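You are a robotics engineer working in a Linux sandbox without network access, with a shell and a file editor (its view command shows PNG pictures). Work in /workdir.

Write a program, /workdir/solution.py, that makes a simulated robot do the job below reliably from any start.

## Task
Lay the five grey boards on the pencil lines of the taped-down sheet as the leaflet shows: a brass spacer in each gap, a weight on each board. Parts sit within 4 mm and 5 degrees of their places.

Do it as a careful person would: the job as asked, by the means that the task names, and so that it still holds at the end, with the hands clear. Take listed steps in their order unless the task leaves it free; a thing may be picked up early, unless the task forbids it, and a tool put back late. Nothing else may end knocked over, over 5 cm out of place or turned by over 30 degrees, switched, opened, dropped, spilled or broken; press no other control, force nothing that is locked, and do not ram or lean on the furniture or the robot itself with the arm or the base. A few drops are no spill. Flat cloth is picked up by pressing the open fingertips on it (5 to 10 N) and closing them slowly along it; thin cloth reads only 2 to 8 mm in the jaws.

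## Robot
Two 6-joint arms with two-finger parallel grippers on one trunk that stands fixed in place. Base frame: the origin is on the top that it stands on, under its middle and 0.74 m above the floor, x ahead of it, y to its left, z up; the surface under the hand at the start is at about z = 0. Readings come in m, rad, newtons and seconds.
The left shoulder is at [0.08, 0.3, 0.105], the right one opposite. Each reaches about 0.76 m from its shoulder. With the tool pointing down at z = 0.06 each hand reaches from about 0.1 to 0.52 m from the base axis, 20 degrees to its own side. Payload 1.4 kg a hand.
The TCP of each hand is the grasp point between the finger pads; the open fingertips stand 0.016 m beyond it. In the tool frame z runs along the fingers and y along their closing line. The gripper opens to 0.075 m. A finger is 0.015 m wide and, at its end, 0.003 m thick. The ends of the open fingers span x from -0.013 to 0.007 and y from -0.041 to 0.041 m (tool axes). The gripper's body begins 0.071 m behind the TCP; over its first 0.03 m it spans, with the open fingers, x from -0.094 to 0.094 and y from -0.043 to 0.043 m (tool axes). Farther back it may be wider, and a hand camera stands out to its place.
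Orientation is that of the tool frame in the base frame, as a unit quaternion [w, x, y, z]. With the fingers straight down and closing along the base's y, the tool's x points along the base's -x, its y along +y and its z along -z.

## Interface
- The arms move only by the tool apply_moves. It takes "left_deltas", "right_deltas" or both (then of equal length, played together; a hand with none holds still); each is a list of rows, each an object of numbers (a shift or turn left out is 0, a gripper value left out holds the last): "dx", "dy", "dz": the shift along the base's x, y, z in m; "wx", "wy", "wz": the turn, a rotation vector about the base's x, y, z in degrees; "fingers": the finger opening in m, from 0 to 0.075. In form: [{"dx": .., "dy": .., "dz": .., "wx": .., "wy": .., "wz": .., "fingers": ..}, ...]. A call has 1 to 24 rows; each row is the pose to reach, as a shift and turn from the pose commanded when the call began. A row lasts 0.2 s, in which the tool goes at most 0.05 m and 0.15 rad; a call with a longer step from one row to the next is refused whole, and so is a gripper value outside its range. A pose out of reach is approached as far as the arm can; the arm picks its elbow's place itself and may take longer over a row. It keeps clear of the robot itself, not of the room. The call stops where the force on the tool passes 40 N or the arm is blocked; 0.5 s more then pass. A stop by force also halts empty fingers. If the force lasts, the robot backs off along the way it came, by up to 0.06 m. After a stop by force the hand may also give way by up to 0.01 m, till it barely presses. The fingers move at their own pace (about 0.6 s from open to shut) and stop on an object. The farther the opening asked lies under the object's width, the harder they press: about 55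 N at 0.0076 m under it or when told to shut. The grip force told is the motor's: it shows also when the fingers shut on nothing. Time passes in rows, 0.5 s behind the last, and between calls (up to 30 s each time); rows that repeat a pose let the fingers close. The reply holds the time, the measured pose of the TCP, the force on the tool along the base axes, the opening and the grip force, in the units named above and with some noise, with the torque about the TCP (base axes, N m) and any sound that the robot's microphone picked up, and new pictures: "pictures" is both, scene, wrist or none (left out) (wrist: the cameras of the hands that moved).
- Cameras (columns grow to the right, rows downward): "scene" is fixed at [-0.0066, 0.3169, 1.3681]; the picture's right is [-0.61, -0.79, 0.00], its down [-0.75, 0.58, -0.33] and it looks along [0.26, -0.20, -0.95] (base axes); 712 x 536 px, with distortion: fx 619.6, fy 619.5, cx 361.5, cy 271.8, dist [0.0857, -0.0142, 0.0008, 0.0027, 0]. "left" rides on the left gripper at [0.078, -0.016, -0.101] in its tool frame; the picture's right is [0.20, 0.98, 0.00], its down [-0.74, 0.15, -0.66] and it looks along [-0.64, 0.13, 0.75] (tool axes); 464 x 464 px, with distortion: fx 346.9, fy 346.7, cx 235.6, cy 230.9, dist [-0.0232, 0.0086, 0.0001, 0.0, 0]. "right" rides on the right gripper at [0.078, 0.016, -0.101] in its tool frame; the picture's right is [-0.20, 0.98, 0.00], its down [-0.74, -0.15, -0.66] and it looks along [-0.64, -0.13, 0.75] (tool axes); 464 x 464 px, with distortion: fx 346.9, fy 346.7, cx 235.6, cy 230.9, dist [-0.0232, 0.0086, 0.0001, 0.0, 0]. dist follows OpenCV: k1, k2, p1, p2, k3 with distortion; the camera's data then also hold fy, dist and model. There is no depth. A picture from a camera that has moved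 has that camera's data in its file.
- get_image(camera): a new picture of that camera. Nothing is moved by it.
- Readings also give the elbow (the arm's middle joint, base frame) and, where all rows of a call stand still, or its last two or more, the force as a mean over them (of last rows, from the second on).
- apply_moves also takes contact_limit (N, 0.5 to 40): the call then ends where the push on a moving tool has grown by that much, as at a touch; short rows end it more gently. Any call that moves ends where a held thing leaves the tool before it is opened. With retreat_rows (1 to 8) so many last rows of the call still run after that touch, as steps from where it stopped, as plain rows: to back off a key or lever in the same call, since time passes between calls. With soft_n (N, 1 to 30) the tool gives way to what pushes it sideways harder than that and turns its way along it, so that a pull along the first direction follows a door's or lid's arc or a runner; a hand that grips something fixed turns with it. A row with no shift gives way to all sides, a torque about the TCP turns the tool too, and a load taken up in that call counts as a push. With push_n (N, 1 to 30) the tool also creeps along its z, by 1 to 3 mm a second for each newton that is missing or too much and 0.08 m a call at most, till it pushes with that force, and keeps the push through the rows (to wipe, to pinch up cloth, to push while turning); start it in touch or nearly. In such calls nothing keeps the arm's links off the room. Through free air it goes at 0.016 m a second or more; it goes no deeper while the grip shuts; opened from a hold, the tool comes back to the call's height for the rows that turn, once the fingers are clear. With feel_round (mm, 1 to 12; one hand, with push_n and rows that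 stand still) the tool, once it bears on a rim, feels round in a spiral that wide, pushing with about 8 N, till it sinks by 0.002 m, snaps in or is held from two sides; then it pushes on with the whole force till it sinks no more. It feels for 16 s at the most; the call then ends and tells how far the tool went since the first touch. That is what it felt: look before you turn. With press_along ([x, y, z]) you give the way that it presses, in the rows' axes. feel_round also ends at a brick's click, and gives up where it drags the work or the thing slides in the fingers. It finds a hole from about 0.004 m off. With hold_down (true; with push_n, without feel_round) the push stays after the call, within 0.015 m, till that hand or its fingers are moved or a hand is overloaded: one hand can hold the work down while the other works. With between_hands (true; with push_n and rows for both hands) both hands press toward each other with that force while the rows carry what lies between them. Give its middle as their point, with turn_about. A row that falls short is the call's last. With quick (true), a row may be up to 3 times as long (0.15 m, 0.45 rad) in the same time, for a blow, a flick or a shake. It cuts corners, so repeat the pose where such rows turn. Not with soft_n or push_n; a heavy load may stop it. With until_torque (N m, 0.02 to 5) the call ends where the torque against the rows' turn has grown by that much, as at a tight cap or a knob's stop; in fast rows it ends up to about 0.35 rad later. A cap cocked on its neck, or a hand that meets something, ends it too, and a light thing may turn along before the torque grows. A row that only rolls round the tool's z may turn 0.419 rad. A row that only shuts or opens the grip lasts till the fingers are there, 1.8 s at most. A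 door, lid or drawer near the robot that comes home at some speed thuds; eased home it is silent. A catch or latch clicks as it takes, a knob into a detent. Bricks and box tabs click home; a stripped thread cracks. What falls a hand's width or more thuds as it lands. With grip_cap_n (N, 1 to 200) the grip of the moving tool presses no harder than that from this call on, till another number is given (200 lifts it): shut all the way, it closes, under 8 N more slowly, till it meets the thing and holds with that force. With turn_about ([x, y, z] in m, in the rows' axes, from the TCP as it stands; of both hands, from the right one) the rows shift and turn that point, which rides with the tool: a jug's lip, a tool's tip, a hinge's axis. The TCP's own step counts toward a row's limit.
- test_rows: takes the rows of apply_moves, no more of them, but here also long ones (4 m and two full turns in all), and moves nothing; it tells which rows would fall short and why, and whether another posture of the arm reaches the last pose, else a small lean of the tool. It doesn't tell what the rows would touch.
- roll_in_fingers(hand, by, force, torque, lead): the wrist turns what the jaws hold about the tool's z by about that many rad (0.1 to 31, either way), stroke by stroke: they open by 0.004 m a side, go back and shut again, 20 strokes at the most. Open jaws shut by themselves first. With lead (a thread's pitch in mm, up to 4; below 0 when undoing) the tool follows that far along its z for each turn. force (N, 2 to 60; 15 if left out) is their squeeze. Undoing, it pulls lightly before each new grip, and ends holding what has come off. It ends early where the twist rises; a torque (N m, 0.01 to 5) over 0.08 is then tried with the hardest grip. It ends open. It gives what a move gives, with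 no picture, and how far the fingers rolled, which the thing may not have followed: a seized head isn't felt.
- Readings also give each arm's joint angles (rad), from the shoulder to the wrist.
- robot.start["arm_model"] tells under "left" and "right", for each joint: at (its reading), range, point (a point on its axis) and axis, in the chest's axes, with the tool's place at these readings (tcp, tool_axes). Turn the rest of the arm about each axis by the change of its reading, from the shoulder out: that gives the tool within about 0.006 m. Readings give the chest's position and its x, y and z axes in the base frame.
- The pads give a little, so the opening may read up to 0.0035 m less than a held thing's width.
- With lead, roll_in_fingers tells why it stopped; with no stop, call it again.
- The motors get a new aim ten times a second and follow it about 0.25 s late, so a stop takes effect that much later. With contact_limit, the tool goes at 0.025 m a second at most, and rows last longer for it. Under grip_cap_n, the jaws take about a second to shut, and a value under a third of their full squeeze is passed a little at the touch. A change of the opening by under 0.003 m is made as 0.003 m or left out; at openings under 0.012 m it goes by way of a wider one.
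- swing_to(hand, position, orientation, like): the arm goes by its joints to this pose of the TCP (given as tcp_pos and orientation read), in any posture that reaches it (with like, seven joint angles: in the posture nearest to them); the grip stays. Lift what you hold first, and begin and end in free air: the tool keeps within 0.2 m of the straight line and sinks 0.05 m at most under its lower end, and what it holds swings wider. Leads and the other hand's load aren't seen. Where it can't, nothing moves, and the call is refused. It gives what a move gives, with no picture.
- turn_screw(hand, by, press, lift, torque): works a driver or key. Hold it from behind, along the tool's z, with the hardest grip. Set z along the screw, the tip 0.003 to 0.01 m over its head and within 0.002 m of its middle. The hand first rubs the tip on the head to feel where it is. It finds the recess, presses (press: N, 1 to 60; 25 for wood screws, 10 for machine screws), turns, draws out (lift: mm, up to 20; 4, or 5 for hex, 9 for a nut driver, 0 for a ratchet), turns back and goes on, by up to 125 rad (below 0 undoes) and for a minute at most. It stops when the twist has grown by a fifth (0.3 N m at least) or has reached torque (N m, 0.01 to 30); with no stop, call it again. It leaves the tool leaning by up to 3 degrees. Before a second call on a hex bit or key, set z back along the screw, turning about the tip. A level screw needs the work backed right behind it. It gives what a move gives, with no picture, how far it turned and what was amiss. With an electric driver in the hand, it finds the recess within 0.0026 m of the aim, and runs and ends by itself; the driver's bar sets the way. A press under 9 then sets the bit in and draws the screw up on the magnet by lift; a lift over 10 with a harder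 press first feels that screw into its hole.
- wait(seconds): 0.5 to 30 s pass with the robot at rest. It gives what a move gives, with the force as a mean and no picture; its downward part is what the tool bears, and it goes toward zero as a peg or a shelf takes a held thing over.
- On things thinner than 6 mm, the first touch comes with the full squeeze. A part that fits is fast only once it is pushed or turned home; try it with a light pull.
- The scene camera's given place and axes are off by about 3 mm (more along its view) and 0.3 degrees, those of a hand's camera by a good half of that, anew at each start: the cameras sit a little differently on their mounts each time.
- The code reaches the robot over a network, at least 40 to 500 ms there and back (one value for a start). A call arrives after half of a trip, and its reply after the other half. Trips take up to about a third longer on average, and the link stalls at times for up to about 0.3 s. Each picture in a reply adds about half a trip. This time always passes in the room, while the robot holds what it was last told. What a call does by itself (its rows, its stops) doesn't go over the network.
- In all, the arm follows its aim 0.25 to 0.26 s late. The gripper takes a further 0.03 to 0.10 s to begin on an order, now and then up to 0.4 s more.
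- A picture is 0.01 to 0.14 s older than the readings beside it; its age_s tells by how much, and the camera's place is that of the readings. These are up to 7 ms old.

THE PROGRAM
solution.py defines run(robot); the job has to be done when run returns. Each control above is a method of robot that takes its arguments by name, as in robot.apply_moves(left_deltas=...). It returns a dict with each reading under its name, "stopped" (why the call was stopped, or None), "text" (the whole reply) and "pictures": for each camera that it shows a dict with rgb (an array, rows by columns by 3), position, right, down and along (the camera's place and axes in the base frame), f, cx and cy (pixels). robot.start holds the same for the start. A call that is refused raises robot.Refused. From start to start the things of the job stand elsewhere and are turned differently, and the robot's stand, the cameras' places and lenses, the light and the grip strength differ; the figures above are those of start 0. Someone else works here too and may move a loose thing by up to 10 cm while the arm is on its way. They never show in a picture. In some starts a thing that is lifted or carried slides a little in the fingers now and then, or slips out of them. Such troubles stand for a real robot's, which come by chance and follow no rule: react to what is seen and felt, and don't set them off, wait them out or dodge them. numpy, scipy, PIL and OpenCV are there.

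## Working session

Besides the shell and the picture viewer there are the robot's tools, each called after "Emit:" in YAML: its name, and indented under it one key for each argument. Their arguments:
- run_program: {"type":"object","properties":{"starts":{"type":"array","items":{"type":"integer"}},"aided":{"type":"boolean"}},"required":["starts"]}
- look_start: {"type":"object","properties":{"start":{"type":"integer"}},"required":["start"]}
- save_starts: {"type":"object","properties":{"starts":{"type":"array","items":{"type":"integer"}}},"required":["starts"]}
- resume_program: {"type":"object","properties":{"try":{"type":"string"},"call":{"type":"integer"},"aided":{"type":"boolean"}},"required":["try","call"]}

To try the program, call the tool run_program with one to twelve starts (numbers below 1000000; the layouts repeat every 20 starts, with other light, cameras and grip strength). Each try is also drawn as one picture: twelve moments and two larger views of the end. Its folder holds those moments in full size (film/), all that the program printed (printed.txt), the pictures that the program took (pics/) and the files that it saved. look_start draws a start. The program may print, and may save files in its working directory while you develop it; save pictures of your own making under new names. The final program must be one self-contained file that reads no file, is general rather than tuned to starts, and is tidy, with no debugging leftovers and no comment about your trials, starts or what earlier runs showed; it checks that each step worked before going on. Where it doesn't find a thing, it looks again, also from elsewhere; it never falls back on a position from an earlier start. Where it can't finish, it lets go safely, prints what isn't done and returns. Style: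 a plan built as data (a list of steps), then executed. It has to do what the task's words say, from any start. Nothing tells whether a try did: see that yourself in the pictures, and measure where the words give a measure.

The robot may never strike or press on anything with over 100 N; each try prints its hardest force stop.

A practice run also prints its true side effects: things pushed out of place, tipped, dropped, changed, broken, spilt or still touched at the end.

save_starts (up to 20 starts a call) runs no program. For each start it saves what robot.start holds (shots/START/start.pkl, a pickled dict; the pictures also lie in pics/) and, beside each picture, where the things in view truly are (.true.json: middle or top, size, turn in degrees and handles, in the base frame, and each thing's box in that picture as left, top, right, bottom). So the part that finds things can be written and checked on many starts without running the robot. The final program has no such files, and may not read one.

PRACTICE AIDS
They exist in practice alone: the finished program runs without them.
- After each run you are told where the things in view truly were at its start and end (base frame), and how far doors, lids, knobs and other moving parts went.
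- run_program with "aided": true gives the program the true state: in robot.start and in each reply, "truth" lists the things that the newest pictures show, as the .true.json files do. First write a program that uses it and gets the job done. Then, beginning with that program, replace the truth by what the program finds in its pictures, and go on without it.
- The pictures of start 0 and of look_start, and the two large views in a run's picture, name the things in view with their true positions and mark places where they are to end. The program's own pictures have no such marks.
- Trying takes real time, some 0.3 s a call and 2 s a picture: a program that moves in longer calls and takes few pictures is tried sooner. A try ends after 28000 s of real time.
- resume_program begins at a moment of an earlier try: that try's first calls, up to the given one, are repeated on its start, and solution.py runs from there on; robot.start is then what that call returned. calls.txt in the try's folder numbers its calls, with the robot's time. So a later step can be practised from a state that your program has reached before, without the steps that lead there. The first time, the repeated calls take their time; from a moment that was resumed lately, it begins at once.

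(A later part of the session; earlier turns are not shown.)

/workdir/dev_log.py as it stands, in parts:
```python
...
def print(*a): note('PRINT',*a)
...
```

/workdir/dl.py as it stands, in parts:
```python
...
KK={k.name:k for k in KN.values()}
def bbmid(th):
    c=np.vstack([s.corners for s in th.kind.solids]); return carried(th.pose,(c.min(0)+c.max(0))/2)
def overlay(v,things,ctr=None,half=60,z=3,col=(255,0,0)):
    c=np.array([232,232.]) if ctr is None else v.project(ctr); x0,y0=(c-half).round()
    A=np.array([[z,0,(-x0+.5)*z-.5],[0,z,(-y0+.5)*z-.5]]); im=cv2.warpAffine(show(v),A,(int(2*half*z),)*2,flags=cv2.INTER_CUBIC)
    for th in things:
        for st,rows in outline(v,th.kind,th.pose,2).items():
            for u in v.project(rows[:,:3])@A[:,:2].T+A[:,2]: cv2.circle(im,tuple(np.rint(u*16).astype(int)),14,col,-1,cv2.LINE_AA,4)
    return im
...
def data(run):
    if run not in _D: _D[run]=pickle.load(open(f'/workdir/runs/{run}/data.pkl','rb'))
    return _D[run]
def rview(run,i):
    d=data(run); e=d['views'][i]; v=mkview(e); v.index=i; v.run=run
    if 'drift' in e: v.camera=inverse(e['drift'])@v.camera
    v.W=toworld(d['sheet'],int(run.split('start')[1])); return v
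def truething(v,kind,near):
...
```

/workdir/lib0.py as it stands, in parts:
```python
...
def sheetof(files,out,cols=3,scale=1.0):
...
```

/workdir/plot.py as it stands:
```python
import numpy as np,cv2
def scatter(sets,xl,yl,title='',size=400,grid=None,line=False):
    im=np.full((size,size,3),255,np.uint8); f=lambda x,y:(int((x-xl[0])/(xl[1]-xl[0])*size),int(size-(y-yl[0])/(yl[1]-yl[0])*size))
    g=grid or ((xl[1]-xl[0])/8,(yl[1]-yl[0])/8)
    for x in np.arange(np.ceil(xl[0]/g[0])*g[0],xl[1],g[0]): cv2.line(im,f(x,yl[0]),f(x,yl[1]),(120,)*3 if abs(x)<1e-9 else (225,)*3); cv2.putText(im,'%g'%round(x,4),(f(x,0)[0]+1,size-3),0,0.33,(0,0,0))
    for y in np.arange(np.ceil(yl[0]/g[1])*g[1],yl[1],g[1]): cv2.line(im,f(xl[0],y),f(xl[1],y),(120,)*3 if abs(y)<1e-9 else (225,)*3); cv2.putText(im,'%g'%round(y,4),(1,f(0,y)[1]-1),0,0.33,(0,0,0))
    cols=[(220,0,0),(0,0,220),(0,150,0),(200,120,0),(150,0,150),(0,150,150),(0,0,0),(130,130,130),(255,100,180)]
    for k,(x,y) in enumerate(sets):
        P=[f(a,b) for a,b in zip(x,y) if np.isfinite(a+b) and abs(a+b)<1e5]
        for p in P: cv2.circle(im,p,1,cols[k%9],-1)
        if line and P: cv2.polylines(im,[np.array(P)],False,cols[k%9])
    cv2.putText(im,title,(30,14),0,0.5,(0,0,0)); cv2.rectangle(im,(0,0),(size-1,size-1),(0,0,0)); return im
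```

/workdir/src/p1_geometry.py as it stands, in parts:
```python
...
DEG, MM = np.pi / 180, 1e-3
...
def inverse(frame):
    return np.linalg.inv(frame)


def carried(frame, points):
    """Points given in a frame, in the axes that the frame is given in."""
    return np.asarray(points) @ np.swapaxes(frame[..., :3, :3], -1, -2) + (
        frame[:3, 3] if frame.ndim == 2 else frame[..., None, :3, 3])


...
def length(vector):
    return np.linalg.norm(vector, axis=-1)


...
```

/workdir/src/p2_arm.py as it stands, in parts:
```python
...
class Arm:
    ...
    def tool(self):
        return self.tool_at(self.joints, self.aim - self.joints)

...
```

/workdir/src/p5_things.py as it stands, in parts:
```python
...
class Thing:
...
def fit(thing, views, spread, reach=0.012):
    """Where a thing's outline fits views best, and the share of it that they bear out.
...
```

```bash
cd /workdir && cat > t22.py <<'E'
# in-hand fits vs the truth, in tool axes
from dl import *
import os
from multiprocessing import Pool
def job(run):
    out=[]
    for tag,name,idx,p0,p1,b0 in data(run)['fits']:
        if tag!='put' or (len(sys.argv)>1 and not name.startswith(sys.argv[1])): continue
        k=KK[name]; v=rview(run,idx[0]); D=v.e['drift']; v.doubt=5e-5; prior=Thing(k,inverse(D)@p0); tool=inverse(D)@v.e['tool']
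        fr,b=fit(prior,[v],np.array([2*DEG]*3+[2*MM]*3),0.005); th=truething(v,k,bbmid(prior))
        if th is None: continue
        at=carried(v.W,th.t['centre']); E=lambda p:(bbmid(Thing(k,p))-at)@tool[:3,:3]*1e3
        first=data(run)['views'][idx[0]-1]['tag']!='put'
        out.append((name+(' 1' if first else ' 2'),run,idx[0],v.e['width']*1e3,b0,b,*E(prior.pose),*E(inverse(D)@p1),*E(fr),*(carried(inverse(tool),at)*1e3)))
    return out
if __name__=='__main__':
    RR=[r[5:] for r in sorted(glob.glob(os.environ.get('RR','runs/013_*')))]
    R=sum(Pool(2).map(job,RR),[]); np.set_printoptions(precision=1)
    for k in sorted({r[0] for r in R}):
        A=np.array([r[4:] for r in R if r[0]==k]); print('%-15s n%d b %.2f %.2f min %.2f'%(k,len(A),np.median(A[:,0]),np.median(A[:,1]),A[:,1].min()),'prior',A[:,2:5].mean(0),A[:,2:5].std(0),'old',A[:,5:8].mean(0),A[:,5:8].std(0),'new',A[:,8:11].mean(0),A[:,8:11].std(0),'y %.1f %.1f'%(A[:,12].mean(),A[:,12].std()))
    for r in R:
        if r[5]<0.5 or length(np.array(r[12:15]))>2.5: print(r[:3],np.array(r[3:]))
E
python3 t22.py
```

```text
large weight 1  n25 b 0.53 0.36 min 0.04 prior [-1.  -1.7  2.5] [3.8 5.7 5. ] old [-1.8 -0.9  7.2] [1.8 3.2 3.7] new [-0.7 -1.3  2.5] [3.3 5.4 4.9] y -0.0 0.2
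large weight 2  n25 b 0.40 0.17 min 0.03 prior [-1.4 -2.4  7.9] [6.4 6.8 3.6] old [-1.9 -1.6  9.8] [2.8 3.3 4.5] new [-1.  -2.2  7.4] [6.2 6.4 3.9] y 0.2 0.3
long wall 1     n67 b 0.29 0.07 min 0.00 prior [ 0.7 -0.3 -0.5] [4.9 6.  4.2] old [ 0.   0.2 -1.1] [4.4 4.3 4.3] new [ 0.5 -0.4 -0.5] [4.9 6.  4.2] y -0.3 0.1
long wall 2     n47 b 0.41 0.07 min 0.00 prior [-0.4 -0.3 -1. ] [5.1 4.4 4.2] old [-0.1  0.1 -1.3] [4.5 2.8 3.9] new [-0.7 -0.2 -1.2] [5.2 4.4 4.1] y -0.1 0.2
short wall 1    n86 b 0.46 0.07 min 0.00 prior [ 0.6 -0.7 -0.3] [4.1 4.4 4. ] old [ 0.4 -0.1 -0.7] [2.9 3.1 3.4] new [ 0.4 -0.7 -0.4] [3.9 4.3 4. ] y 0.2 0.4
short wall 2    n6 b 0.78 0.78 min 0.61 prior [ 0.2  0.1 -0.1] [0.4 0.3 0.5] old [ 0.2  0.1 -0.1] [0.4 0.3 0.5] new [ 0.2  0.1 -0.1] [0.4 0.3 0.5] y -0.1 0.3
small weight 1  n5 b 0.77 0.79 min 0.77 prior [-0.5  0.2  4. ] [0.8 0.8 0.9] old [-1.6  0.4  3.4] [0.6 0.8 0.8] new [-0.8  0.5  1.9] [0.5 0.8 0.7] y -0.1 0.8
small weight 2  n25 b 0.53 0.12 min 0.02 prior [ 1.4 -1.9  1.9] [5.3 5.1 2.1] old [ 1.1 -2.1 -0.4] [3.6 3.5 2.6] new [ 1.2 -1.7  1.6] [5.  5.  2.1] y 1.2 0.8
spacer 1        n58 b 0.54 0.25 min 0.01 prior [-1.6 -0.3  5.1] [4.7 4.9 3.7] old [-2.7 -0.2  5.7] [3.7 4.3 4.9] new [-1.6 -0.4  4.7] [4.2 4.9 4.2] y -0.0 0.9
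spacer 2        n100 b 0.51 0.13 min 0.00 prior [-1.4  0.7  0.4] [4.5 4.8 3.8] old [-1.3  0.4  1.9] [2.6 4.1 3.4] new [-1.2  0.6  0.2] [4.2 4.9 3.7] y 0.2 0.6
('long wall 1', '013_start0', 80) [ 49.2   0.1   0.    8.4   5.8   6.1   7.7   5.8   7.6   8.4   5.8   6.1 -13.4  -0.4  19.2]
('long wall 1', '013_start0', 80) [ 49.2   0.6   0.   -3.8  -7.   -7.2  -0.3   0.6  -0.1  -3.9  -7.2  -7.2 -13.4  -0.4  19.2]
('long wall 1', '013_start0', 80) [ 49.2   0.6   0.1   6.9  -2.2  -4.9  -0.3   0.6  -0.1   7.4  -2.3  -4.6 -13.4  -0.4  19.2]
('long wall 1', '013_start0', 80) [ 49.2   0.6   0.2  -0.7  -5.7  -5.7  -0.3   0.6  -0.1  -1.   -4.8  -5.8 -13.4  -0.4  19.2]
('long wall 1', '013_start0', 80) [ 49.2   0.2   0.1  -5.9   4.1  -7.   -3.8   0.7  -5.8  -6.4   4.2  -7.  -13.4  -0.4  19.2]
('long wall 1', '013_start0', 80) [ 49.2   0.7   0.1   6.8  -3.4   2.5   0.1   0.5   0.3   6.3  -4.1   2.7 -13.4  -0.4  19.2]
('long wall 1', '013_start0', 80) [ 49.2   0.1   0.    2.8 -15.2  -0.7   5.7 -15.    0.3   2.9 -15.4  -0.6 -13.4  -0.4  19.2]
('long wall 1', '013_start0', 80) [ 49.2   0.2   0.1   3.5  -5.7  -3.8   3.2  -7.1  -7.9   2.9  -6.4  -3.7 -13.4  -0.4  19.2]
('long wall 1', '013_start0', 80) [ 49.2   0.1   0.    0.7  -9.5 -10.2   0.  -10.2 -13.1   0.6  -9.8 -10.1 -13.4  -0.4  19.2]
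('long wall 1', '013_start0', 80) [ 49.2   0.6   0.1   5.2   2.5   0.6  -0.3   0.6  -0.1   4.7   3.5   0.3 -13.4  -0.4  19.2]
('long wall 1', '013_start0', 80) [ 49.2   0.1   0.   10.8  -4.7   4.5  12.1  -0.7   6.1  10.6  -5.1   4.2 -13.4  -0.4  19.2]
('long wall 1', '013_start0', 80) [ 49.2   0.1   0.1  11.5  -7.3   3.8  12.7  -9.3   1.4  11.1  -8.3   4.2 -13.4  -0.4  19.2]
('long wall 1', '013_start0', 80) [ 49.2   0.6   0.2   1.1  -6.5   0.6  -0.3   0.6  -0.1  -0.6  -6.5   0.5 -13.4  -0.4  19.2]
('long wall 1', '013_start0', 80) [ 49.2   0.4   0.1   3.   -1.4   8.3  -0.7   0.3   2.2   3.2  -2.8   8.3 -13.4  -0.4  19.2]
('long wall 1', '013_start0', 80) [ 49.2   0.2   0.1  -3.4   4.5  -8.   -3.5   0.8  -9.1  -3.6   4.7  -7.5 -13.4  -0.4  19.2]
('long wall 1', '013_start0', 80) [ 49.2   0.6   0.4  -3.9  -2.8   0.2  -0.3   0.6  -0.1  -2.4   0.7   0.  -13.4  -0.4  19.2]
('long wall 1', '013_start0', 80) [ 49.2   0.6   0.    7.   -9.1  -2.7  -0.2   0.7  -0.4   6.9  -8.8  -2.9 -13.4  -0.4  19.2]
('long wall 1', '013_start0', 80) [ 49.2   0.6   0.1   2.3 -10.5   1.7  -0.3   0.6  -0.1  -0.5 -10.5   0.4 -13.4  -0.4  19.2]
('long wall 1', '013_start0', 80) [ 49.2   0.1   0.    6.4  10.8  -1.2   7.3   6.1   1.1   6.4  10.8  -1.2 -13.4  -0.4  19.2]
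('long wall 2', '013_start0', 81) [ 49.2   0.5   0.5  -0.1   0.1   0.3  -0.7   0.2   0.1  -0.7   0.2   0.1 -13.1   0.   19.2]
('long wall 2', '013_start0', 81) [ 49.2   0.2   0.1  -3.4  -0.9  -1.   -5.8   0.4  -2.   -3.5  -0.7  -1.2 -13.1   0.   19.2]
('long wall 2', '013_start0', 81) [ 49.2   0.1   0.   -7.4   6.6  -2.8  -0.8   8.8  -1.   -7.5   7.   -3.2 -13.1   0.   19.2]
('long wall 2', '013_start0', 81) [ 49.2   0.2   0.    2.6   8.   -2.3   6.5   0.4   2.8   2.7   8.2  -2.2 -13.1   0.   19.2]
('long wall 2', '013_start0', 81) [ 49.2   0.5   0.3   2.9  -1.   -8.2  -0.7   0.2   0.    2.7  -2.1  -7.7 -13.1   0.   19.2]
('long wall 2', '013_start0', 81) [ 49.2   0.5   0.3  -2.6  -4.4  -4.3  -0.7   0.2  -0.   -2.6  -2.2  -5.9 -13.1   0.   19.2]
('long wall 2', '013_start0', 81) [ 49.2   0.2   0.    4.   -5.1   2.4   3.   -0.3  -0.2   4.   -5.1   2.4 -13.1   0.   19.2]
('long wall 2', '013_start0', 81) [ 49.2   0.5   0.2   8.8  -3.6   6.1   1.7   0.3  -1.3   7.9  -0.9   6.9 -13.1   0.   19.2]
('long wall 2', '013_start0', 81) [ 49.2   0.5   0.1  -1.8   6.1  -1.7  -0.    1.   -0.5  -1.6   6.7  -1.7 -13.1   0.   19.2]
('long wall 2', '013_start0', 81) [ 49.2   0.2   0.    9.   -7.2  10.5   9.9  -1.2   9.1   9.1  -7.8  10.5 -13.1   0.   19.2]
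('long wall 2', '013_start0', 81) [ 49.2   0.2   0.  -13.1   5.1  -4.6  -7.9  -0.2  -8.9 -12.9   4.5  -4.3 -13.1   0.   19.2]
('long wall 2', '013_start0', 81) [ 49.2   0.1   0.1   4.1  -2.8   7.6   0.6  -2.3   5.7   4.   -2.8   7.5 -13.1   0.   19.2]
('long wall 2', '013_start0', 81) [ 49.2   0.5   0.1  -2.1   0.7   3.8  -1.1   0.1   0.4  -2.4   0.8   3.3 -13.1   0.   19.2]
('long wall 2', '013_start0', 81) [ 49.2   0.2   0.   -4.5   6.4  -3.5  -4.7  -1.1  -8.5  -5.2   5.9  -3.5 -13.1   0.   19.2]
('long wall 2', '013_start0', 81) [ 49.2   0.5   0.    3.2  -7.5   2.3  -0.5   0.2  -0.2   2.9  -7.4   2.  -13.1   0.   19.2]
('long wall 2', '013_start0', 81) [ 49.2   0.5   0.2  -4.    0.5   5.6  -0.7   0.2   0.   -5.6   0.1   3.3 -13.1   0.   19.2]
('long wall 2', '013_start0', 81) [ 49.2   0.5   0.3  -0.6   5.1   0.   -0.7   0.2  -0.   -0.7   3.7   0.6 -13.1   0.   19.2]
('long wall 2', '013_start0', 81) [ 49.2   0.3   0.   -3.1  -7.5  -4.3  -6.   -4.8  -7.5  -3.9  -7.5  -4.6 -13.1   0.   19.2]
('long wall 2', '013_start0', 81) [ 49.2   0.5   0.1  -5.8  -1.    0.   -1.2   0.1   0.5  -6.3  -1.7   0.2 -13.1   0.   19.2]
('long wall 2', '013_start0', 81) [ 49.2   0.    0.   10.4  -3.   -2.2  10.4  -3.   -2.2  10.4  -3.   -2.2 -13.1   0.   19.2]
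('long wall 2', '013_start0', 81) [ 49.2   0.6   0.    7.1  -7.2   0.1   1.2   0.2  -0.1   7.4  -6.5   0.8 -13.1   0.   19.2]
('short wall 1', '013_start0', 96) [49.6  0.5  0.5  0.2 -0.7 -0.9  0.3 -0.6 -0.9  0.3 -0.6 -0.9 -0.2  0.7 11.6]
('short wall 1', '013_start0', 96) [49.6  0.5  0.1  4.6  6.2 -6.1  0.4 -0.6 -1.1  3.7  5.6 -6.4 -0.2  0.7 11.6]
('short wall 1', '013_start0', 96) [49.6  0.4  0.1  2.3 -3.3 -7.8  2.4 -0.1 -6.4  2.2 -3.4 -8.4 -0.2  0.7 11.6]
('short wall 1', '013_start0', 96) [49.6  0.5  0.1 -1.3 -6.9 -3.1  0.4 -0.6 -1.2 -0.1 -6.7 -3.  -0.2  0.7 11.6]
('short wall 1', '013_start0', 96) [49.6  0.4  0.1  4.4 -7.1 -6.9  2.5 -0.1 -6.7  5.  -7.  -6.7 -0.2  0.7 11.6]
('short wall 1', '013_start0', 96) [49.6  0.   0.   5.6  0.9  1.6  4.3  0.2  0.7  5.3  1.   1.1 -0.2  0.7 11.6]
('short wall 1', '013_start0', 96) [ 49.6   0.4   0.  -10.   -3.9   0.8  -2.2  -2.4   5.4 -10.1  -4.8   0.6  -0.2   0.7  11.6]
('short wall 1', '013_start0', 96) [49.6  0.5  0.1 -0.5 -3.4  6.8 -0.6 -0.8  1.7 -0.7 -3.5  6.5 -0.2  0.7 11.6]
('short wall 1', '013_start0', 96) [49.6  0.5  0.1  4.8 -0.2 -2.2  0.5 -0.5 -1.3  4.7 -0.  -2.3 -0.2  0.7 11.6]
('short wall 1', '013_start0', 96) [49.6  0.   0.   0.9  0.8 -2.1  2.6  0.1 -1.7  1.1  0.7 -2.1 -0.2  0.7 11.6]
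('short wall 1', '013_start0', 96) [49.6  0.3  0.1  5.5  1.6 -1.9 -1.  -1.2 -0.3  5.5 -1.  -2.  -0.2  0.7 11.6]
('short wall 1', '013_start0', 96) [49.6  0.5  0.1  5.4  8.5 -1.9  0.4 -0.6 -1.1  5.1  8.5 -3.3 -0.2  0.7 11.6]
('short wall 1', '013_start0', 96) [49.6  0.3  0.   6.9 -7.8  6.7 -0.1  0.2  2.8  5.1 -7.9  6.4 -0.2  0.7 11.6]
('short wall 1', '013_start0', 96) [49.6  0.1  0.1  0.4 -4.2 -7.9  2.6 -5.  -8.7  0.9 -5.1 -7.7 -0.2  0.7 11.6]
('short wall 1', '013_start0', 96) [49.6  0.5  0.2 -1.9 -0.7 -0.3  0.4 -0.6 -1.1 -2.8 -0.5 -2.  -0.2  0.7 11.6]
('short wall 1', '013_start0', 96) [49.6  0.5  0.  -5.9  1.1 -6.7  0.4 -0.6 -1.2 -6.2 -0.2 -7.3 -0.2  0.7 11.6]
('short wall 1', '013_start0', 96) [49.6  0.5  0.1  1.5 -4.5  3.1  0.4 -0.5 -1.1  1.3 -5.1  2.6 -0.2  0.7 11.6]
('short wall 1', '013_start0', 96) [49.6  0.5  0.3  1.6 -7.6  3.1  0.2 -0.6 -0.6 -0.9 -7.6  2.5 -0.2  0.7 11.6]
('short wall 1', '013_start0', 96) [49.6  0.5  0.1 -1.9 -3.  -3.2  0.4 -0.6 -1.1 -0.6 -2.9 -3.  -0.2  0.7 11.6]
('short wall 1', '013_start0', 96) [49.6  0.1  0.  -0.1 10.6 -8.2 -2.  13.6 -3.5 -0.1 10.3 -8.  -0.2  0.7 11.6]
('short wall 1', '013_start0', 96) [49.6  0.5  0.1  2.9 -8.1  0.   0.3 -0.6 -0.9  0.7 -8.4  0.3 -0.2  0.7 11.6]
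('spacer 1', '013_start0', 108) [11.3  0.8  0.7  1.3 -1.2  2.7  2.  -1.6  2.8  1.9 -1.3  1.9  5.1  1.2 17.3]
('spacer 1', '013_start0', 120) [11.6  0.7  0.7  3.3 -0.8  5.1  1.  -1.3  3.7  1.6 -1.1  3.9  1.   0.8 13. ]
('spacer 2', '013_start0', 121) [11.6  0.7  0.7  0.8 -0.7  3.4  0.9 -0.8  2.5  1.3 -0.7  2.9  1.1  0.2 13.3]
('spacer 2', '013_start0', 127) [11.5  0.8  0.8  0.8  0.3  3.   1.1  0.2  2.9  1.3  0.2  2.6  4.9 -0.9 16.8]
('large weight 1', '013_start10', 77) [17.1  0.5  0.6 -1.1  0.   4.4 -1.9 -0.2  5.3 -1.6 -0.1  6.2 12.5 -0.  20.3]
('large weight 1', '013_start10', 77) [17.1  0.5  0.1 -7.5 -5.8 13.  -3.5 -0.6 11.4 -7.2 -4.6 13.5 12.5 -0.  20.3]
('large weight 1', '013_start10', 77) [17.1  0.5  0.5 -1.5  0.9  7.4 -3.  -0.6 10.7 -1.8 -0.3  7.8 12.5 -0.  20.3]
('large weight 1', '013_start10', 77) [17.1  0.5  0.4  2.2 -6.   1.2 -2.  -0.6  8.6  1.3 -2.1  2.  12.5 -0.  20.3]
('large weight 1', '013_start10', 77) [ 17.1   0.4   0.1   3.5 -10.7  -2.7  -1.3  -2.1   7.5   3.7 -11.9  -2.9  12.5  -0.   20.3]
('large weight 1', '013_start10', 77) [17.1  0.4  0.2  1.2 -6.8 -3.  -0.7 -1.1  5.7  1.3 -3.8 -2.4 12.5 -0.  20.3]
('large weight 1', '013_start10', 77) [17.1  0.4  0.2 -8.1  2.5  2.6 -3.9 -0.1  9.8 -6.7  1.1  2.3 12.5 -0.  20.3]
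('large weight 1', '013_start10', 77) [ 17.1   0.1   0.   -1.6 -13.   -7.4   2.4 -12.5  -0.4  -2.  -12.2  -7.5  12.5  -0.   20.3]
('large weight 1', '013_start10', 77) [17.1  0.6  0.5 -1.7  3.8  4.9 -3.4 -0.4 10.3 -2.   0.6  4.8 12.5 -0.  20.3]
('large weight 1', '013_start10', 77) [17.1  0.6  0.5 -3.2  1.   1.9 -3.3 -0.4 10.5 -1.4  0.5  3.2 12.5 -0.  20.3]
('large weight 1', '013_start10', 77) [17.1  0.4  0.3  5.  -2.7  0.8 -0.6 -0.8  5.7  2.9 -0.2  1.1 12.5 -0.  20.3]
('large weight 1', '013_start10', 77) [17.1  0.6  0.1 -5.6 -2.7 -0.1 -3.2 -0.3 10.  -5.6 -0.6  0.4 12.5 -0.  20.3]
('large weight 1', '013_start10', 77) [17.1  0.5  0.1  4.6  3.4  1.  -1.9  0.   9.2  3.8  2.7  0.2 12.5 -0.  20.3]
('large weight 1', '013_start10', 77) [17.1  0.2  0.1  1.1 15.8 -5.1 -0.3  7.6  1.1  0.7 16.2 -4.5 12.5 -0.  20.3]
('large weight 1', '013_start10', 77) [17.1  0.5  0.1 -4.7 -6.6  4.1 -2.1 -0.6  8.8 -3.5 -6.4  4.8 12.5 -0.  20.3]
('large weight 1', '013_start10', 77) [17.1  0.4  0.1  7.7  1.7  1.7 -1.2 -0.2 10.   6.9  3.3  1.4 12.5 -0.  20.3]
('large weight 1', '013_start10', 77) [17.1  0.6  0.5  0.8  1.6  5.7 -3.2 -0.6 10.7 -1.9 -0.   5.9 12.5 -0.  20.3]
('large weight 1', '013_start10', 77) [17.1  0.6  0.4 -2.  -4.7  6.9 -2.7 -0.7 10.  -1.9 -2.1  6.9 12.5 -0.  20.3]
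('large weight 1', '013_start10', 77) [ 17.1   0.2   0.1   1.6 -10.9  -5.4   3.7  -7.1  -2.    2.9 -10.8  -5.   12.5  -0.   20.3]
('large weight 1', '013_start10', 77) [17.1  0.5  0.4 -6.5 -0.1 14.5 -3.8 -0.7 10.6 -4.4 -1.  13.6 12.5 -0.  20.3]
('large weight 2', '013_start10', 78) [17.1  0.6  0.6 -2.9 -0.7 10.7 -3.2 -0.5 11.3 -2.5 -0.1  9.6 12.2  0.1 20.4]
('large weight 2', '013_start10', 78) [17.1  0.3  0.3  3.7  1.3  8.7 -1.3  0.1 12.8  2.3  1.4  7.9 12.2  0.1 20.4]
('large weight 2', '013_start10', 78) [17.1  0.5  0.1  2.6  4.  10.7 -4.1 -0.9 16.8  2.6  4.  10.2 12.2  0.1 20.4]
('large weight 2', '013_start10', 78) [17.1  0.1  0.  16.2  2.9  7.3  7.9  1.3 17.  16.1  4.1  7.6 12.2  0.1 20.4]
('large weight 2', '013_start10', 78) [ 17.1   0.3   0.1  -3.5 -11.9  11.2  -5.   -4.   13.5  -3.7 -11.   10.6  12.2   0.1  20.4]
('large weight 2', '013_start10', 78) [17.1  0.4  0.1 -3.8 10.6  5.6 -2.2  1.1  9.6 -3.1 10.2  6.2 12.2  0.1 20.4]
('large weight 2', '013_start10', 78) [ 17.1   0.2   0.  -13.    0.5   5.9  -4.7  -2.   10.5 -13.3  -0.1   5.8  12.2   0.1  20.4]
('large weight 2', '013_start10', 78) [ 17.1   0.4   0.1 -13.2  -5.6  11.6  -4.1  -1.2  11.4 -13.6  -5.4  11.6  12.2   0.1  20.4]
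('large weight 2', '013_start10', 78) [17.1  0.3  0.1  8.4 10.3  6.   2.   4.6  3.9  8.1  8.5  5.3 12.2  0.1 20.4]
('large weight 2', '013_start10', 78) [17.1  0.4  0.3  3.6 -7.5 -0.3  1.3 -0.7  3.9  2.7 -5.4  0.3 12.2  0.1 20.4]
('large weight 2', '013_start10', 78) [ 17.1   0.2   0.    2.2 -15.3   7.6  -2.3  -9.5   9.7   2.7 -15.8   7.9  12.2   0.1  20.4]
('large weight 2', '013_start10', 78) [17.1  0.5  0.5 -6.2 -3.1 15.9 -3.4 -0.4 11.6 -3.8 -1.5 15.3 12.2  0.1 20.4]
('large weight 2', '013_start10', 78) [17.1  0.6  0.  -9.3 -6.7  7.9 -3.5 -0.  11.  -9.6 -7.6  8.  12.2  0.1 20.4]
('large weight 2', '013_start10', 78) [17.1  0.5  0.5 -5.3 -2.7 12.4 -3.4 -0.3 11.7 -2.9  0.1 10.5 12.2  0.1 20.4]
('large weight 2', '013_start10', 78) [ 17.1   0.2   0.1  -2.3 -11.6   5.5  -1.6  -6.5   7.5  -2.6 -10.7   6.   12.2   0.1  20.4]
('large weight 2', '013_start10', 78) [ 17.1   0.2   0.    6.1 -10.1   5.9   2.8  -6.7   2.2   5.3 -10.1   5.4  12.2   0.1  20.4]
('large weight 2', '013_start10', 78) [17.1  0.6  0.3 -1.4  5.3  8.6 -3.  -0.4 11.2 -1.6  1.9  7.8 12.2  0.1 20.4]
('large weight 2', '013_start10', 78) [17.1  0.4  0.2  5.8 -0.1 11.  -3.4 -1.8 18.4  5.7 -0.3 11.4 12.2  0.1 20.4]
('large weight 2', '013_start10', 78) [ 17.1   0.1   0.1  -3.9 -15.8   5.8  -4.  -10.   11.4  -4.  -14.9   5.2  12.2   0.1  20.4]
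('large weight 2', '013_start10', 78) [17.1  0.4  0.3 -6.2 -0.2 14.  -4.3 -0.8 12.  -4.5 -0.9 13.7 12.2  0.1 20.4]
('large weight 2', '013_start10', 78) [17.1  0.6  0.4 -5.9 -0.1  8.7 -3.2 -0.3 11.2 -3.5 -0.2  9.6 12.2  0.1 20.4]
('long wall 1', '013_start10', 89) [49.6  0.5  0.1  2.7 -7.6  4.5 -1.   0.5  0.7  1.8 -7.8  4.3  1.  -0.5 13.6]
('long wall 1', '013_start10', 89) [49.6  0.1  0.  -2.9 -7.5 -4.3 -5.3 -5.9 -8.2 -2.9 -7.5 -4.3  1.  -0.5 13.6]
('long wall 1', '013_start10', 89) [49.6  0.2  0.1 -6.3 -7.5 -3.5 -3.7 -2.  -7.  -6.5 -7.2 -3.6  1.  -0.5 13.6]
('long wall 1', '013_start10', 89) [ 49.6   0.1   0.1   0.1 -12.1   3.7  -1.9  -7.6   1.9  -0.3 -11.9   3.6   1.   -0.5  13.6]
('long wall 1', '013_start10', 89) [49.6  0.1  0.  -4.4 -6.3  0.8 -6.  -6.4 -0.9 -4.  -6.7  1.2  1.  -0.5 13.6]
('long wall 1', '013_start10', 89) [ 49.6   0.1   0.  -11.3  -8.7  -3.1  -8.   -3.6   0.4 -11.2  -8.3  -3.1   1.   -0.5  13.6]
('long wall 1', '013_start10', 89) [49.6  0.4  0.1 -5.7 -6.1  0.  -1.5  0.5  0.7 -7.1 -6.4 -1.3  1.  -0.5 13.6]
< truncated lines 124-254 >
...0.5  0.1 12.4]
('short wall 1', '013_start3', 109) [49.4  0.4  0.2  0.8 -1.8 -2.3 -3.9 -0.2 -3.6  0.7 -0.1 -2.3 -0.5  0.1 12.4]
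('short wall 1', '013_start3', 109) [49.4  0.2  0.1 -0.7 -3.3  2.4  1.5 -1.4 -1.8 -0.7 -1.9  2.5 -0.5  0.1 12.4]
('short wall 1', '013_start3', 109) [49.4  0.3  0.   9.4 -1.3 -0.4 10.   0.1 -0.1  9.4 -1.3 -0.4 -0.5  0.1 12.4]
('short wall 1', '013_start3', 109) [49.4  0.4  0.  -6.3  1.9  5.  -6.1 -1.6  4.7 -6.1  1.7  5.1 -0.5  0.1 12.4]
('short wall 1', '013_start3', 109) [49.4  0.6  0.1  6.2  1.2 -1.9  0.9  0.4 -2.2  5.4  1.8 -2.  -0.5  0.1 12.4]
('short wall 1', '013_start3', 115) [49.4  0.5  0.2  1.1 -0.2  1.1  0.2  0.3  0.9 -0.1  0.2  1.4 -1.8 -0.3 12.7]
('short wall 1', '013_start3', 115) [49.4  0.1  0.  -4.7 12.8  0.2 -3.8 12.9 -0.  -4.2 12.9  0.3 -1.8 -0.3 12.7]
('short wall 1', '013_start3', 115) [49.4  0.   0.  -1.9 -3.3 -3.8 -1.8 -3.7 -4.5 -1.6 -2.8 -3.7 -1.8 -0.3 12.7]
('short wall 1', '013_start3', 115) [49.4  0.5  0.1  0.9 -6.9 -2.5  2.   0.6 -2.9  0.8 -6.2 -2.5 -1.8 -0.3 12.7]
('short wall 1', '013_start3', 115) [49.4  0.1  0.   5.2 -3.9 -0.2  3.  -4.  -3.3  4.8 -3.9 -0.2 -1.8 -0.3 12.7]
('short wall 1', '013_start3', 115) [49.4  0.   0.  -5.7 -1.3  1.9 -5.6 -1.3  2.9 -5.7 -1.7  2.2 -1.8 -0.3 12.7]
('short wall 1', '013_start3', 115) [49.4  0.3  0.1 10.4  5.2 -5.1 11.9  0.9 -7.   9.5  5.3 -6.1 -1.8 -0.3 12.7]
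('short wall 1', '013_start3', 115) [49.4  0.5  0.2 -2.1 -5.2 -0.8  0.8  0.4 -0.3  0.1 -4.5  0.7 -1.8 -0.3 12.7]
('short wall 1', '013_start3', 115) [49.4  0.   0.   1.3 -2.1 -1.2 -1.2 -3.4 -4.   1.4 -2.1 -1.2 -1.8 -0.3 12.7]
('short wall 1', '013_start3', 115) [49.4  0.2  0.1  0.4 -2.1 -1.2  1.9 -3.  -3.5 -0.2 -2.2 -2.2 -1.8 -0.3 12.7]
('short wall 1', '013_start3', 115) [ 49.4   0.1   0.    1.8  10.   -9.3  -1.9   6.6 -11.9   2.1   9.8  -9.   -1.8  -0.3  12.7]
('short wall 1', '013_start3', 115) [49.4  0.5  0.2 -3.1 -0.6  6.6 -1.5 -0.1  4.5 -2.9 -0.6  7.  -1.8 -0.3 12.7]
('short wall 1', '013_start3', 115) [49.4  0.6  0.1 -1.4 -3.  -4.9  2.4  0.7 -3.8 -1.4 -3.6 -5.  -1.8 -0.3 12.7]
('short wall 1', '013_start3', 115) [49.4  0.2  0.  -0.3  1.1 -1.9  1.6  2.8  3.  -0.7  1.4 -2.  -1.8 -0.3 12.7]
('short wall 1', '013_start3', 115) [49.4  0.5  0.2 -0.1  3.8  5.6 -1.   0.   3.5 -0.5  3.5  5.  -1.8 -0.3 12.7]
('short wall 1', '013_start3', 115) [49.4  0.1  0.1 -1.4  5.9 -2.6 -2.4  7.7  1.5 -2.   5.4 -2.8 -1.8 -0.3 12.7]
('short wall 1', '013_start3', 115) [49.4  0.5  0.1 -1.7  1.5  4.5 -2.  -0.2  5.8 -4.   2.   3.9 -1.8 -0.3 12.7]
('short wall 1', '013_start3', 115) [49.4  0.5  0.2  8.3  2.8 -6.8  5.2  1.3 -9.7  9.2  0.9 -6.8 -1.8 -0.3 12.7]
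('short wall 1', '013_start3', 115) [49.4  0.5  0.1  0.1  4.4  4.   0.6  0.4  0.  -0.4  4.4  3.  -1.8 -0.3 12.7]
('short wall 1', '013_start3', 115) [49.4  0.5  0.1  3.8 -4.1 -4.   2.5  0.8 -4.   3.5 -4.  -4.8 -1.8 -0.3 12.7]
('spacer 2', '013_start3', 122) [25.5  0.6  0.  -3.8  3.4 -1.9 -1.7 -0.6  4.1 -3.5  3.6 -1.8  6.2 -0.3 13.4]
('spacer 2', '013_start3', 122) [ 25.5   0.3   0.   -5.7 -11.4  -7.5   2.3  -9.2  -3.9  -5.1 -11.3  -7.2   6.2  -0.3  13.4]
('spacer 2', '013_start3', 122) [25.5  0.5  0.5  1.2  2.7  1.  -0.9 -0.6  3.1  0.8  1.5  0.   6.2 -0.3 13.4]
('spacer 2', '013_start3', 122) [25.5  0.5  0.1  2.9 -3.5 -0.4  0.2  0.4  1.4  2.8 -3.4 -1.1  6.2 -0.3 13.4]
('spacer 2', '013_start3', 122) [25.5  0.6  0.  -4.5 -0.8 -3.4 -2.2 -0.4  4.8 -4.5 -0.7 -3.4  6.2 -0.3 13.4]
('spacer 2', '013_start3', 122) [25.5  0.5  0.2  4.5 -1.  -0.8  0.3  0.3  0.9  2.5 -1.2 -2.1  6.2 -0.3 13.4]
('spacer 2', '013_start3', 122) [25.5  0.1  0.   5.  10.2 -9.1  3.2 14.5 -4.7  5.  10.2 -9.1  6.2 -0.3 13.4]
('spacer 2', '013_start3', 122) [25.5  0.6  0.  -5.7 -3.6  1.8 -2.3 -0.5  4.9 -5.6 -3.6  1.9  6.2 -0.3 13.4]
('spacer 2', '013_start3', 122) [25.5  0.5  0.2 -1.9 -3.4 -1.9 -1.4 -0.5  3.7 -0.4 -3.4 -0.8  6.2 -0.3 13.4]
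('spacer 2', '013_start3', 122) [25.5  0.4  0.1  6.7 -0.2 -0.   2.3  1.1 -1.5  5.4  0.6 -0.9  6.2 -0.3 13.4]
('spacer 2', '013_start3', 122) [25.5  0.6  0.1 -2.2 -1.9  4.3 -2.3 -0.5  4.9 -1.2 -2.1  4.6  6.2 -0.3 13.4]
('spacer 2', '013_start3', 122) [ 25.5   0.3   0.   -2.8  -9.   -4.9  -0.7 -10.5   2.   -2.4  -9.5  -4.5   6.2  -0.3  13.4]
('spacer 2', '013_start3', 122) [25.5  0.6  0.3 -3.7  1.9 10.6 -1.9 -0.6  4.4 -4.8  3.1  9.6  6.2 -0.3 13.4]
('spacer 2', '013_start3', 122) [25.5  0.3  0.2  1.2  0.5  0.9 -1.9 -0.4  4.  -0.   0.7  0.6  6.2 -0.3 13.4]
('spacer 2', '013_start3', 122) [25.5  0.5  0.3  5.7  1.   1.7 -0.1  0.   2.   2.4  1.  -0.2  6.2 -0.3 13.4]
('spacer 2', '013_start3', 122) [25.5  0.3  0.   9.7  0.   2.8  6.4  1.6 -6.7  9.7  0.   2.8  6.2 -0.3 13.4]
('spacer 2', '013_start3', 122) [25.5  0.6  0.1  1.6 -6.9  4.2 -2.3 -0.5  4.9  1.1 -7.   3.9  6.2 -0.3 13.4]
('spacer 2', '013_start3', 122) [25.5  0.4  0.1 -0.4  6.  -4.   0.8  0.1  0.9  0.4  6.5 -3.6  6.2 -0.3 13.4]
('spacer 2', '013_start3', 128) [25.5  0.3  0.3 -1.   0.4  1.  -0.9  0.4  1.  -0.6  0.2  1.6  4.2 -0.2 13. ]
('spacer 2', '013_start3', 128) [25.5  0.2  0.  -4.  -1.4 -3.9 -0.3  1.  -0.6 -3.5 -1.4 -3.6  4.2 -0.2 13. ]
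('spacer 2', '013_start3', 128) [25.5  0.3  0.  -7.7  2.4 -3.3 -1.2 -1.7 -6.  -7.2  2.1 -2.9  4.2 -0.2 13. ]
('spacer 2', '013_start3', 128) [25.5  0.3  0.1  3.6  6.9 -2.1  1.4  3.2  3.7  3.9  7.1 -1.7  4.2 -0.2 13. ]
('spacer 2', '013_start3', 128) [25.5  0.2  0.   3.3  3.1 -3.1  0.9  1.3  0.7  3.   3.1 -3.3  4.2 -0.2 13. ]
('spacer 2', '013_start3', 128) [25.5  0.2  0.1 -2.1 -1.8  0.8 -2.5 -4.1 -0.7 -1.2 -1.9  1.5  4.2 -0.2 13. ]
('spacer 2', '013_start3', 128) [ 25.5   0.1   0.   -6.1 -12.1 -10.1  -4.2 -11.2  -9.3  -6.1 -12.1 -10.1   4.2  -0.2  13. ]
('spacer 2', '013_start3', 128) [25.5  0.1  0.1 -3.1  0.1  3.  -0.5  3.1  6.5 -1.3  0.2  3.8  4.2 -0.2 13. ]
('spacer 2', '013_start3', 128) [25.5  0.3  0.1 -3.2  3.3  1.  -0.9  0.3  0.5 -2.2  3.   1.6  4.2 -0.2 13. ]
('spacer 2', '013_start3', 128) [25.5  0.2  0.  -7.7 11.1  0.  -5.8  3.2  3.9 -7.4 10.9  0.   4.2 -0.2 13. ]
('spacer 2', '013_start3', 128) [25.5  0.3  0.3 -0.1 -0.4 -0.1  0.5  1.7  3.9 -0.6  0.3 -1.   4.2 -0.2 13. ]
('spacer 2', '013_start3', 128) [25.5  0.2  0.2  2.6 -1.5  1.4  3.4  2.2  1.6  3.3 -1.7  1.9  4.2 -0.2 13. ]
('spacer 2', '013_start3', 128) [25.5  0.3  0.   6.4 -5.5  5.2  0.4 -0.   5.   5.6 -5.4  4.7  4.2 -0.2 13. ]
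('spacer 2', '013_start3', 128) [25.5  0.1  0.1  3.  11.9 -1.1  2.3 15.4 -4.1  2.3 12.6 -1.6  4.2 -0.2 13. ]
('spacer 2', '013_start3', 128) [25.5  0.3  0.1 -1.2 -1.6 -1.4  0.9  1.3  3.6 -0.1 -2.  -0.1  4.2 -0.2 13. ]
('spacer 2', '013_start3', 128) [25.5  0.2  0.2 -9.1  5.7  2.2 -8.9  7.7  2.  -7.9  5.3  3.   4.2 -0.2 13. ]
('spacer 2', '013_start3', 128) [25.5  0.2  0.2 -3.   1.8 -1.9 -1.  -0.2 -1.1 -1.6  0.7 -0.8  4.2 -0.2 13. ]
('spacer 2', '013_start3', 128) [25.5  0.3  0.2  2.4  3.1  0.6  2.4  0.5  2.2  2.1  2.   1.5  4.2 -0.2 13. ]
('spacer 2', '013_start3', 128) [25.5  0.2  0.   2.6  2.9  5.3  4.   2.4  0.2  2.4  2.9  5.7  4.2 -0.2 13. ]
('spacer 2', '013_start3', 128) [25.5  0.3  0.   3.3  1.7 -8.2  0.  -2.6 -7.1  4.7  2.1 -7.5  4.2 -0.2 13. ]
('spacer 2', '013_start3', 128) [25.5  0.2  0.1 -3.8  8.2  1.4 -8.9  4.6  8.1 -5.2  7.5  0.6  4.2 -0.2 13. ]
('spacer 1', '013_start3', 150) [25.5  0.6  0.6 -1.4 -0.9  5.2 -2.4 -1.2  3.6 -2.5 -0.7  4.8  7.9  0.9 13.5]
('spacer 1', '013_start3', 150) [25.5  0.5  0.3 -2.8 -6.   6.7 -2.2 -1.6  4.7 -2.4 -5.8  6.3  7.9  0.9 13.5]
('spacer 1', '013_start3', 150) [25.5  0.4  0.1 -3.2  9.7  2.7 -5.   9.2  7.1 -2.5  9.6  2.7  7.9  0.9 13.5]
('spacer 1', '013_start3', 150) [25.5  0.2  0.1  7.4  1.9  2.6  4.9  0.6 -3.3  7.4  2.4  2.6  7.9  0.9 13.5]
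('spacer 1', '013_start3', 150) [25.5  0.5  0.5 -7.  -2.9  3.2 -5.8 -3.   9.9 -4.9 -3.1  6.2  7.9  0.9 13.5]
('spacer 1', '013_start3', 150) [25.5  0.5  0.5 -5.8 -2.5  9.1 -6.   1.4 10.1 -5.6 -2.3  9.2  7.9  0.9 13.5]
('spacer 1', '013_start3', 150) [25.5  0.5  0.1 -5.6 -1.3  6.4 -0.5 -0.4  1.5 -5.4 -1.2  6.8  7.9  0.9 13.5]
('spacer 1', '013_start3', 150) [ 25.5   0.4   0.1  -9.7 -11.    9.9  -9.4  -7.8  14.3  -9.6 -11.    9.9   7.9   0.9  13.5]
('spacer 1', '013_start3', 150) [25.5  0.6  0.1 -2.7 -1.1  3.  -2.3 -1.4  4.9 -2.8 -1.1  3.4  7.9  0.9 13.5]
('spacer 1', '013_start3', 150) [25.5  0.6  0.2 -5.2 -2.2  8.9 -1.3 -0.8  2.4 -4.3 -3.3  8.6  7.9  0.9 13.5]
('spacer 1', '013_start3', 150) [25.5  0.5  0.3 -2.8 -6.9  7.7 -3.  -2.   5.9 -3.9 -7.5  7.1  7.9  0.9 13.5]
('spacer 1', '013_start3', 150) [ 25.5   0.5   0.   -0.6 -10.2  14.1  -6.2  -4.   12.9  -0.4 -10.3  14.1   7.9   0.9  13.5]
('spacer 1', '013_start3', 150) [25.5  0.5  0.1 -6.9 -5.5  5.1 -4.1 -2.3  6.6 -7.3 -5.1  5.1  7.9  0.9 13.5]
('spacer 1', '013_start3', 150) [25.5  0.6  0.4 -2.1  4.4  6.5 -1.6 -0.5  3.7 -2.5  2.3  5.8  7.9  0.9 13.5]
('spacer 1', '013_start3', 150) [25.5  0.6  0.1  0.3  7.3 -1.6 -0.6 -0.1  1.5  0.1  7.3 -1.7  7.9  0.9 13.5]
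('spacer 1', '013_start3', 150) [ 25.5   0.5   0.5 -10.4   3.3  11.5 -11.4   3.5  16.9  -8.3   3.9  11.5   7.9   0.9  13.5]
('spacer 1', '013_start3', 150) [25.5  0.5  0.2 -9.6  2.4 11.8 -6.2  1.3 10.9 -8.5  2.8 12.   7.9  0.9 13.5]
('spacer 1', '013_start3', 150) [25.5  0.4  0.4 -9.8  6.2  6.9 -9.3  5.2 13.9 -6.7  5.8  8.9  7.9  0.9 13.5]
('spacer 1', '013_start3', 150) [ 25.5   0.3   0.1  -5.6 -13.7  10.5  -5.2 -15.9   9.5  -6.1 -13.7  10.3   7.9   0.9  13.5]
('spacer 1', '013_start3', 150) [ 25.5   0.5   0.  -12.6  -2.1   5.7 -10.3  -0.8  15.7 -12.5  -2.1   5.8   7.9   0.9  13.5]
('spacer 1', '013_start3', 165) [25.5  0.1  0.1  0.1  0.9  6.9 -0.   0.6  6.  -0.2  0.9  6.8  7.5 -0.9 12.1]
('spacer 1', '013_start3', 165) [ 25.5   0.5   0.5  -4.6  -2.9   8.2 -10.3  -5.   16.1  -6.7  -2.6   8.5   7.5  -0.9  12.1]
('spacer 1', '013_start3', 165) [25.5  0.1  0.  12.7  1.9  8.   6.1  0.9  8.1 12.5  1.4  8.4  7.5 -0.9 12.1]
('spacer 1', '013_start3', 165) [25.5  0.4  0.1  7.3  0.2  8.2  0.7  1.1  2.1  5.3  1.1  7.9  7.5 -0.9 12.1]
('spacer 1', '013_start3', 165) [25.5  0.5  0.2  2.7 -2.   5.  -3.9  0.1  7.7  1.9 -0.5  4.3  7.5 -0.9 12.1]
('spacer 1', '013_start3', 165) [25.5  0.5  0.1  1.   7.1 -1.5 -1.2  2.2  3.2  0.9  7.  -1.5  7.5 -0.9 12.1]
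('spacer 1', '013_start3', 165) [25.5  0.4  0.4 -6.8 -7.1  1.8 -8.5 -5.6 13.2 -4.1 -6.8  3.9  7.5 -0.9 12.1]
('spacer 1', '013_start3', 165) [25.5  0.4  0.2 -3.4  8.2  5.1 -3.1 14.1  3.5 -3.   8.5  5.2  7.5 -0.9 12.1]
('spacer 1', '013_start3', 165) [25.5  0.5  0.2 -3.   3.6  2.3 -3.9  5.3  7.4 -2.2  4.1  3.   7.5 -0.9 12.1]
('spacer 1', '013_start3', 165) [25.5  0.6  0.1  3.6  4.2  8.8 -3.8 -0.1  7.2  4.2  4.7  9.3  7.5 -0.9 12.1]
('spacer 1', '013_start3', 165) [25.5  0.5  0.   2.4 -3.1 11.2 -3.5  0.   7.   1.9 -3.5 11.   7.5 -0.9 12.1]
('spacer 1', '013_start3', 165) [25.5  0.3  0.1 -2.6  5.1  6.4  1.2  1.3  0.5 -2.7  5.1  6.5  7.5 -0.9 12.1]
('spacer 1', '013_start3', 165) [25.5  0.6  0.2  0.1  1.1  7.7 -2.8 -0.1  5.1 -0.4  0.3  7.3  7.5 -0.9 12.1]
('spacer 1', '013_start3', 165) [25.5  0.5  0.2 -3.8  6.   8.1 -5.2  5.3  8.9 -4.1  6.2  7.8  7.5 -0.9 12.1]
('spacer 1', '013_start3', 165) [25.5  0.2  0.2  3.8  2.1 10.1  3.  -0.3  8.2  2.7  0.5  9.2  7.5 -0.9 12.1]
('spacer 1', '013_start3', 165) [25.5  0.5  0.3 -1.7  3.9  6.3 -3.6  3.7  6.8 -2.9  3.9  6.2  7.5 -0.9 12.1]
('spacer 1', '013_start3', 165) [25.5  0.6  0.1  4.7 -3.   3.6 -3.1 -0.2  5.7  4.  -2.7  3.3  7.5 -0.9 12.1]
('spacer 1', '013_start3', 165) [ 25.5   0.5   0.1 -10.   -8.7   8.4 -10.2  -6.3  16.1  -8.5  -8.8   9.1   7.5  -0.9  12.1]
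('spacer 1', '013_start3', 165) [25.5  0.3  0.1  0.6 -3.6  6.1 -2.9  1.   6.1 -0.9 -3.2  5.2  7.5 -0.9 12.1]
('spacer 1', '013_start3', 165) [ 25.5   0.4   0.1  -1.8 -11.5   4.2  -4.  -13.2   7.4  -3.1 -11.9   3.5   7.5  -0.9  12.1]
('spacer 1', '013_start3', 165) [25.5  0.6  0.4 -5.3  7.5  7.  -4.4  4.7  8.4 -5.   6.5  8.8  7.5 -0.9 12.1]
('spacer 2', '013_start3', 166) [25.5  0.7  0.6 -3.7  5.4  7.9 -3.5  4.3  7.3 -3.2  5.3  6.7  6.9 -1.6 12.5]
('spacer 2', '013_start3', 172) [11.2  0.8  0.8  1.2 -0.1 -1.7  0.7 -0.3 -0.8  1.4 -0.2 -2.2  4.5 -0.2 19.9]
('small weight 1', '013_start3', 183) [16.9  0.7  0.8 -0.3  0.2  4.1 -0.9  0.8  4.1  0.1  0.7  2.5  7.8 -0.2 21.1]
('small weight 2', '013_start3', 184) [16.9  0.7  0.7 -1.8  0.9  3.7 -1.8  1.   3.7 -1.1  0.9  2.2  8.7 -0.3 21.5]
('small weight 1', '013_start3', 189) [16.9  0.8  0.8  0.7  0.8  5.6 -2.2  1.2  3.9 -1.5  0.9  2.5 11.  -0.8 20. ]
('small weight 2', '013_start3', 190) [16.9  0.7  0.8 -2.   0.6  4.  -2.5  0.9  4.9 -1.4  0.7  3.2 10.7 -0.2 19.9]
('small weight 2', '013_start3', 196) [16.9  0.6  0.5 -0.6 -1.2  2.7 -0.9 -1.2  2.7 -1.1 -1.1  2.1 -1.4  1.6 21.4]
('small weight 2', '013_start3', 196) [16.9  0.5  0.2 -1.5 -4.1  2.6 -1.4 -0.9  1.1 -0.9 -2.8  2.4 -1.4  1.6 21.4]
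('small weight 2', '013_start3', 196) [ 16.9   0.2   0.1   1.8 -13.5   5.2   1.5 -10.1   0.7   2.1 -13.    5.4  -1.4   1.6  21.4]
('small weight 2', '013_start3', 196) [16.9  0.6  0.4  1.  -1.1  2.8 -1.5 -1.   2.3 -0.1 -0.9  2.4 -1.4  1.6 21.4]
('small weight 2', '013_start3', 196) [16.9  0.3  0.  10.7  2.3  2.7  7.1 -0.4 -3.2 10.6  1.6  2.7 -1.4  1.6 21.4]
('small weight 2', '013_start3', 196) [16.9  0.2  0.1  3.3  7.2  3.3  5.6  4.  -3.8  2.4  7.1  2.8 -1.4  1.6 21.4]
('small weight 2', '013_start3', 196) [16.9  0.6  0.1  5.6  0.2  0.9 -1.4 -0.9  1.8  4.4 -0.2  0.3 -1.4  1.6 21.4]
('small weight 2', '013_start3', 196) [ 16.9   0.3   0.  -15.1  -5.1  -0.9  -5.3  -5.3  -2.7 -14.6  -5.3  -0.6  -1.4   1.6  21.4]
('small weight 2', '013_start3', 196) [ 16.9   0.2   0.    7.  -11.    1.4   7.8  -9.6  -5.9   7.  -11.    1.5  -1.4   1.6  21.4]
('small weight 2', '013_start3', 196) [16.9  0.3  0.1  4.5 -8.2 -1.8  1.2 -2.9 -1.9  4.  -8.2 -2.  -1.4  1.6 21.4]
('small weight 2', '013_start3', 196) [16.9  0.4  0.1  2.9  4.   0.8  3.3 -0.9 -0.6  2.6  4.1  0.7 -1.4  1.6 21.4]
('small weight 2', '013_start3', 196) [16.9  0.5  0.1 -6.4  4.   5.8 -0.5 -1.1 -0.7 -6.1  4.2  5.9 -1.4  1.6 21.4]
('small weight 2', '013_start3', 196) [16.9  0.5  0.2 -0.6 -1.6 -0.1 -0.3 -1.1 -0.7 -0.2 -2.3  0.1 -1.4  1.6 21.4]
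('small weight 2', '013_start3', 196) [16.9  0.3  0.1 -5.4 -3.9 -1.  -1.5 -6.3  0.1 -5.2 -3.8 -0.9 -1.4  1.6 21.4]
('small weight 2', '013_start3', 196) [16.9  0.3  0.1  6.3  1.3  1.   8.7 -0.4 -4.2  5.   1.1  0.1 -1.4  1.6 21.4]
('small weight 2', '013_start3', 196) [16.9  0.6  0.1  3.7 -2.4  4.4 -1.6 -0.9  1.2  3.5 -2.7  4.4 -1.4  1.6 21.4]
('small weight 2', '013_start3', 196) [ 16.9   0.2   0.1   2.9 -14.2  -0.7   2.3  -9.5  -1.9   3.4 -13.2  -0.6  -1.4   1.6  21.4]
('small weight 2', '013_start3', 196) [16.9  0.4  0.1  7.9 -1.8  2.2  4.7 -0.8 -1.6  7.6 -0.5  2.  -1.4  1.6 21.4]
('small weight 2', '013_start3', 196) [16.9  0.6  0.2  4.1 -0.1  0.   0.5 -1.4 -1.8  3.2  0.8 -0.6 -1.4  1.6 21.4]
('small weight 2', '013_start3', 196) [16.9  0.3  0.1  7.2 -0.9  4.8  6.5 -4.  -3.1  6.6  0.4  4.5 -1.4  1.6 21.4]
('small weight 1', '013_start3', 207) [16.9  0.7  0.8 -1.1  0.8  3.8 -2.3  1.1  4.1 -1.2  1.6  2.  10.6 -0.8 20.4]
```

```bash
cd /workdir && cat > vf.py <<'E'
# vf.py run:view ... overlay of the logged fit
from dl import *
ims=[]
for a in sys.argv[1:]:
    run,i=a.split(':'); i=int(i); v=rview(run,i); F=[f for f in data(run)['fits'] if i in f[2]]
    th=[Thing(KK[f[1]],f[4] if f[0]=='locate' else inverse(v.e['drift'])@f[4]) for f in F[:1]]
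    im=overlay(v,th,None,232,1); cv2.putText(im,f'{i} {F[0][5] if F else 0:.2f}',(5,20),0,0.6,(255,255,0),2); ims.append(cv2.resize(im,(380,380),interpolation=cv2.INTER_AREA))
sheetof(ims,'v/a.png',4)
E
python3 vf.py 013_start0:48 013_start0:49 013_start10:46 013_start10:64 013_start10:90 013_start3:165 013_start3:128 013_start10:172
```

```text
(no output)
```

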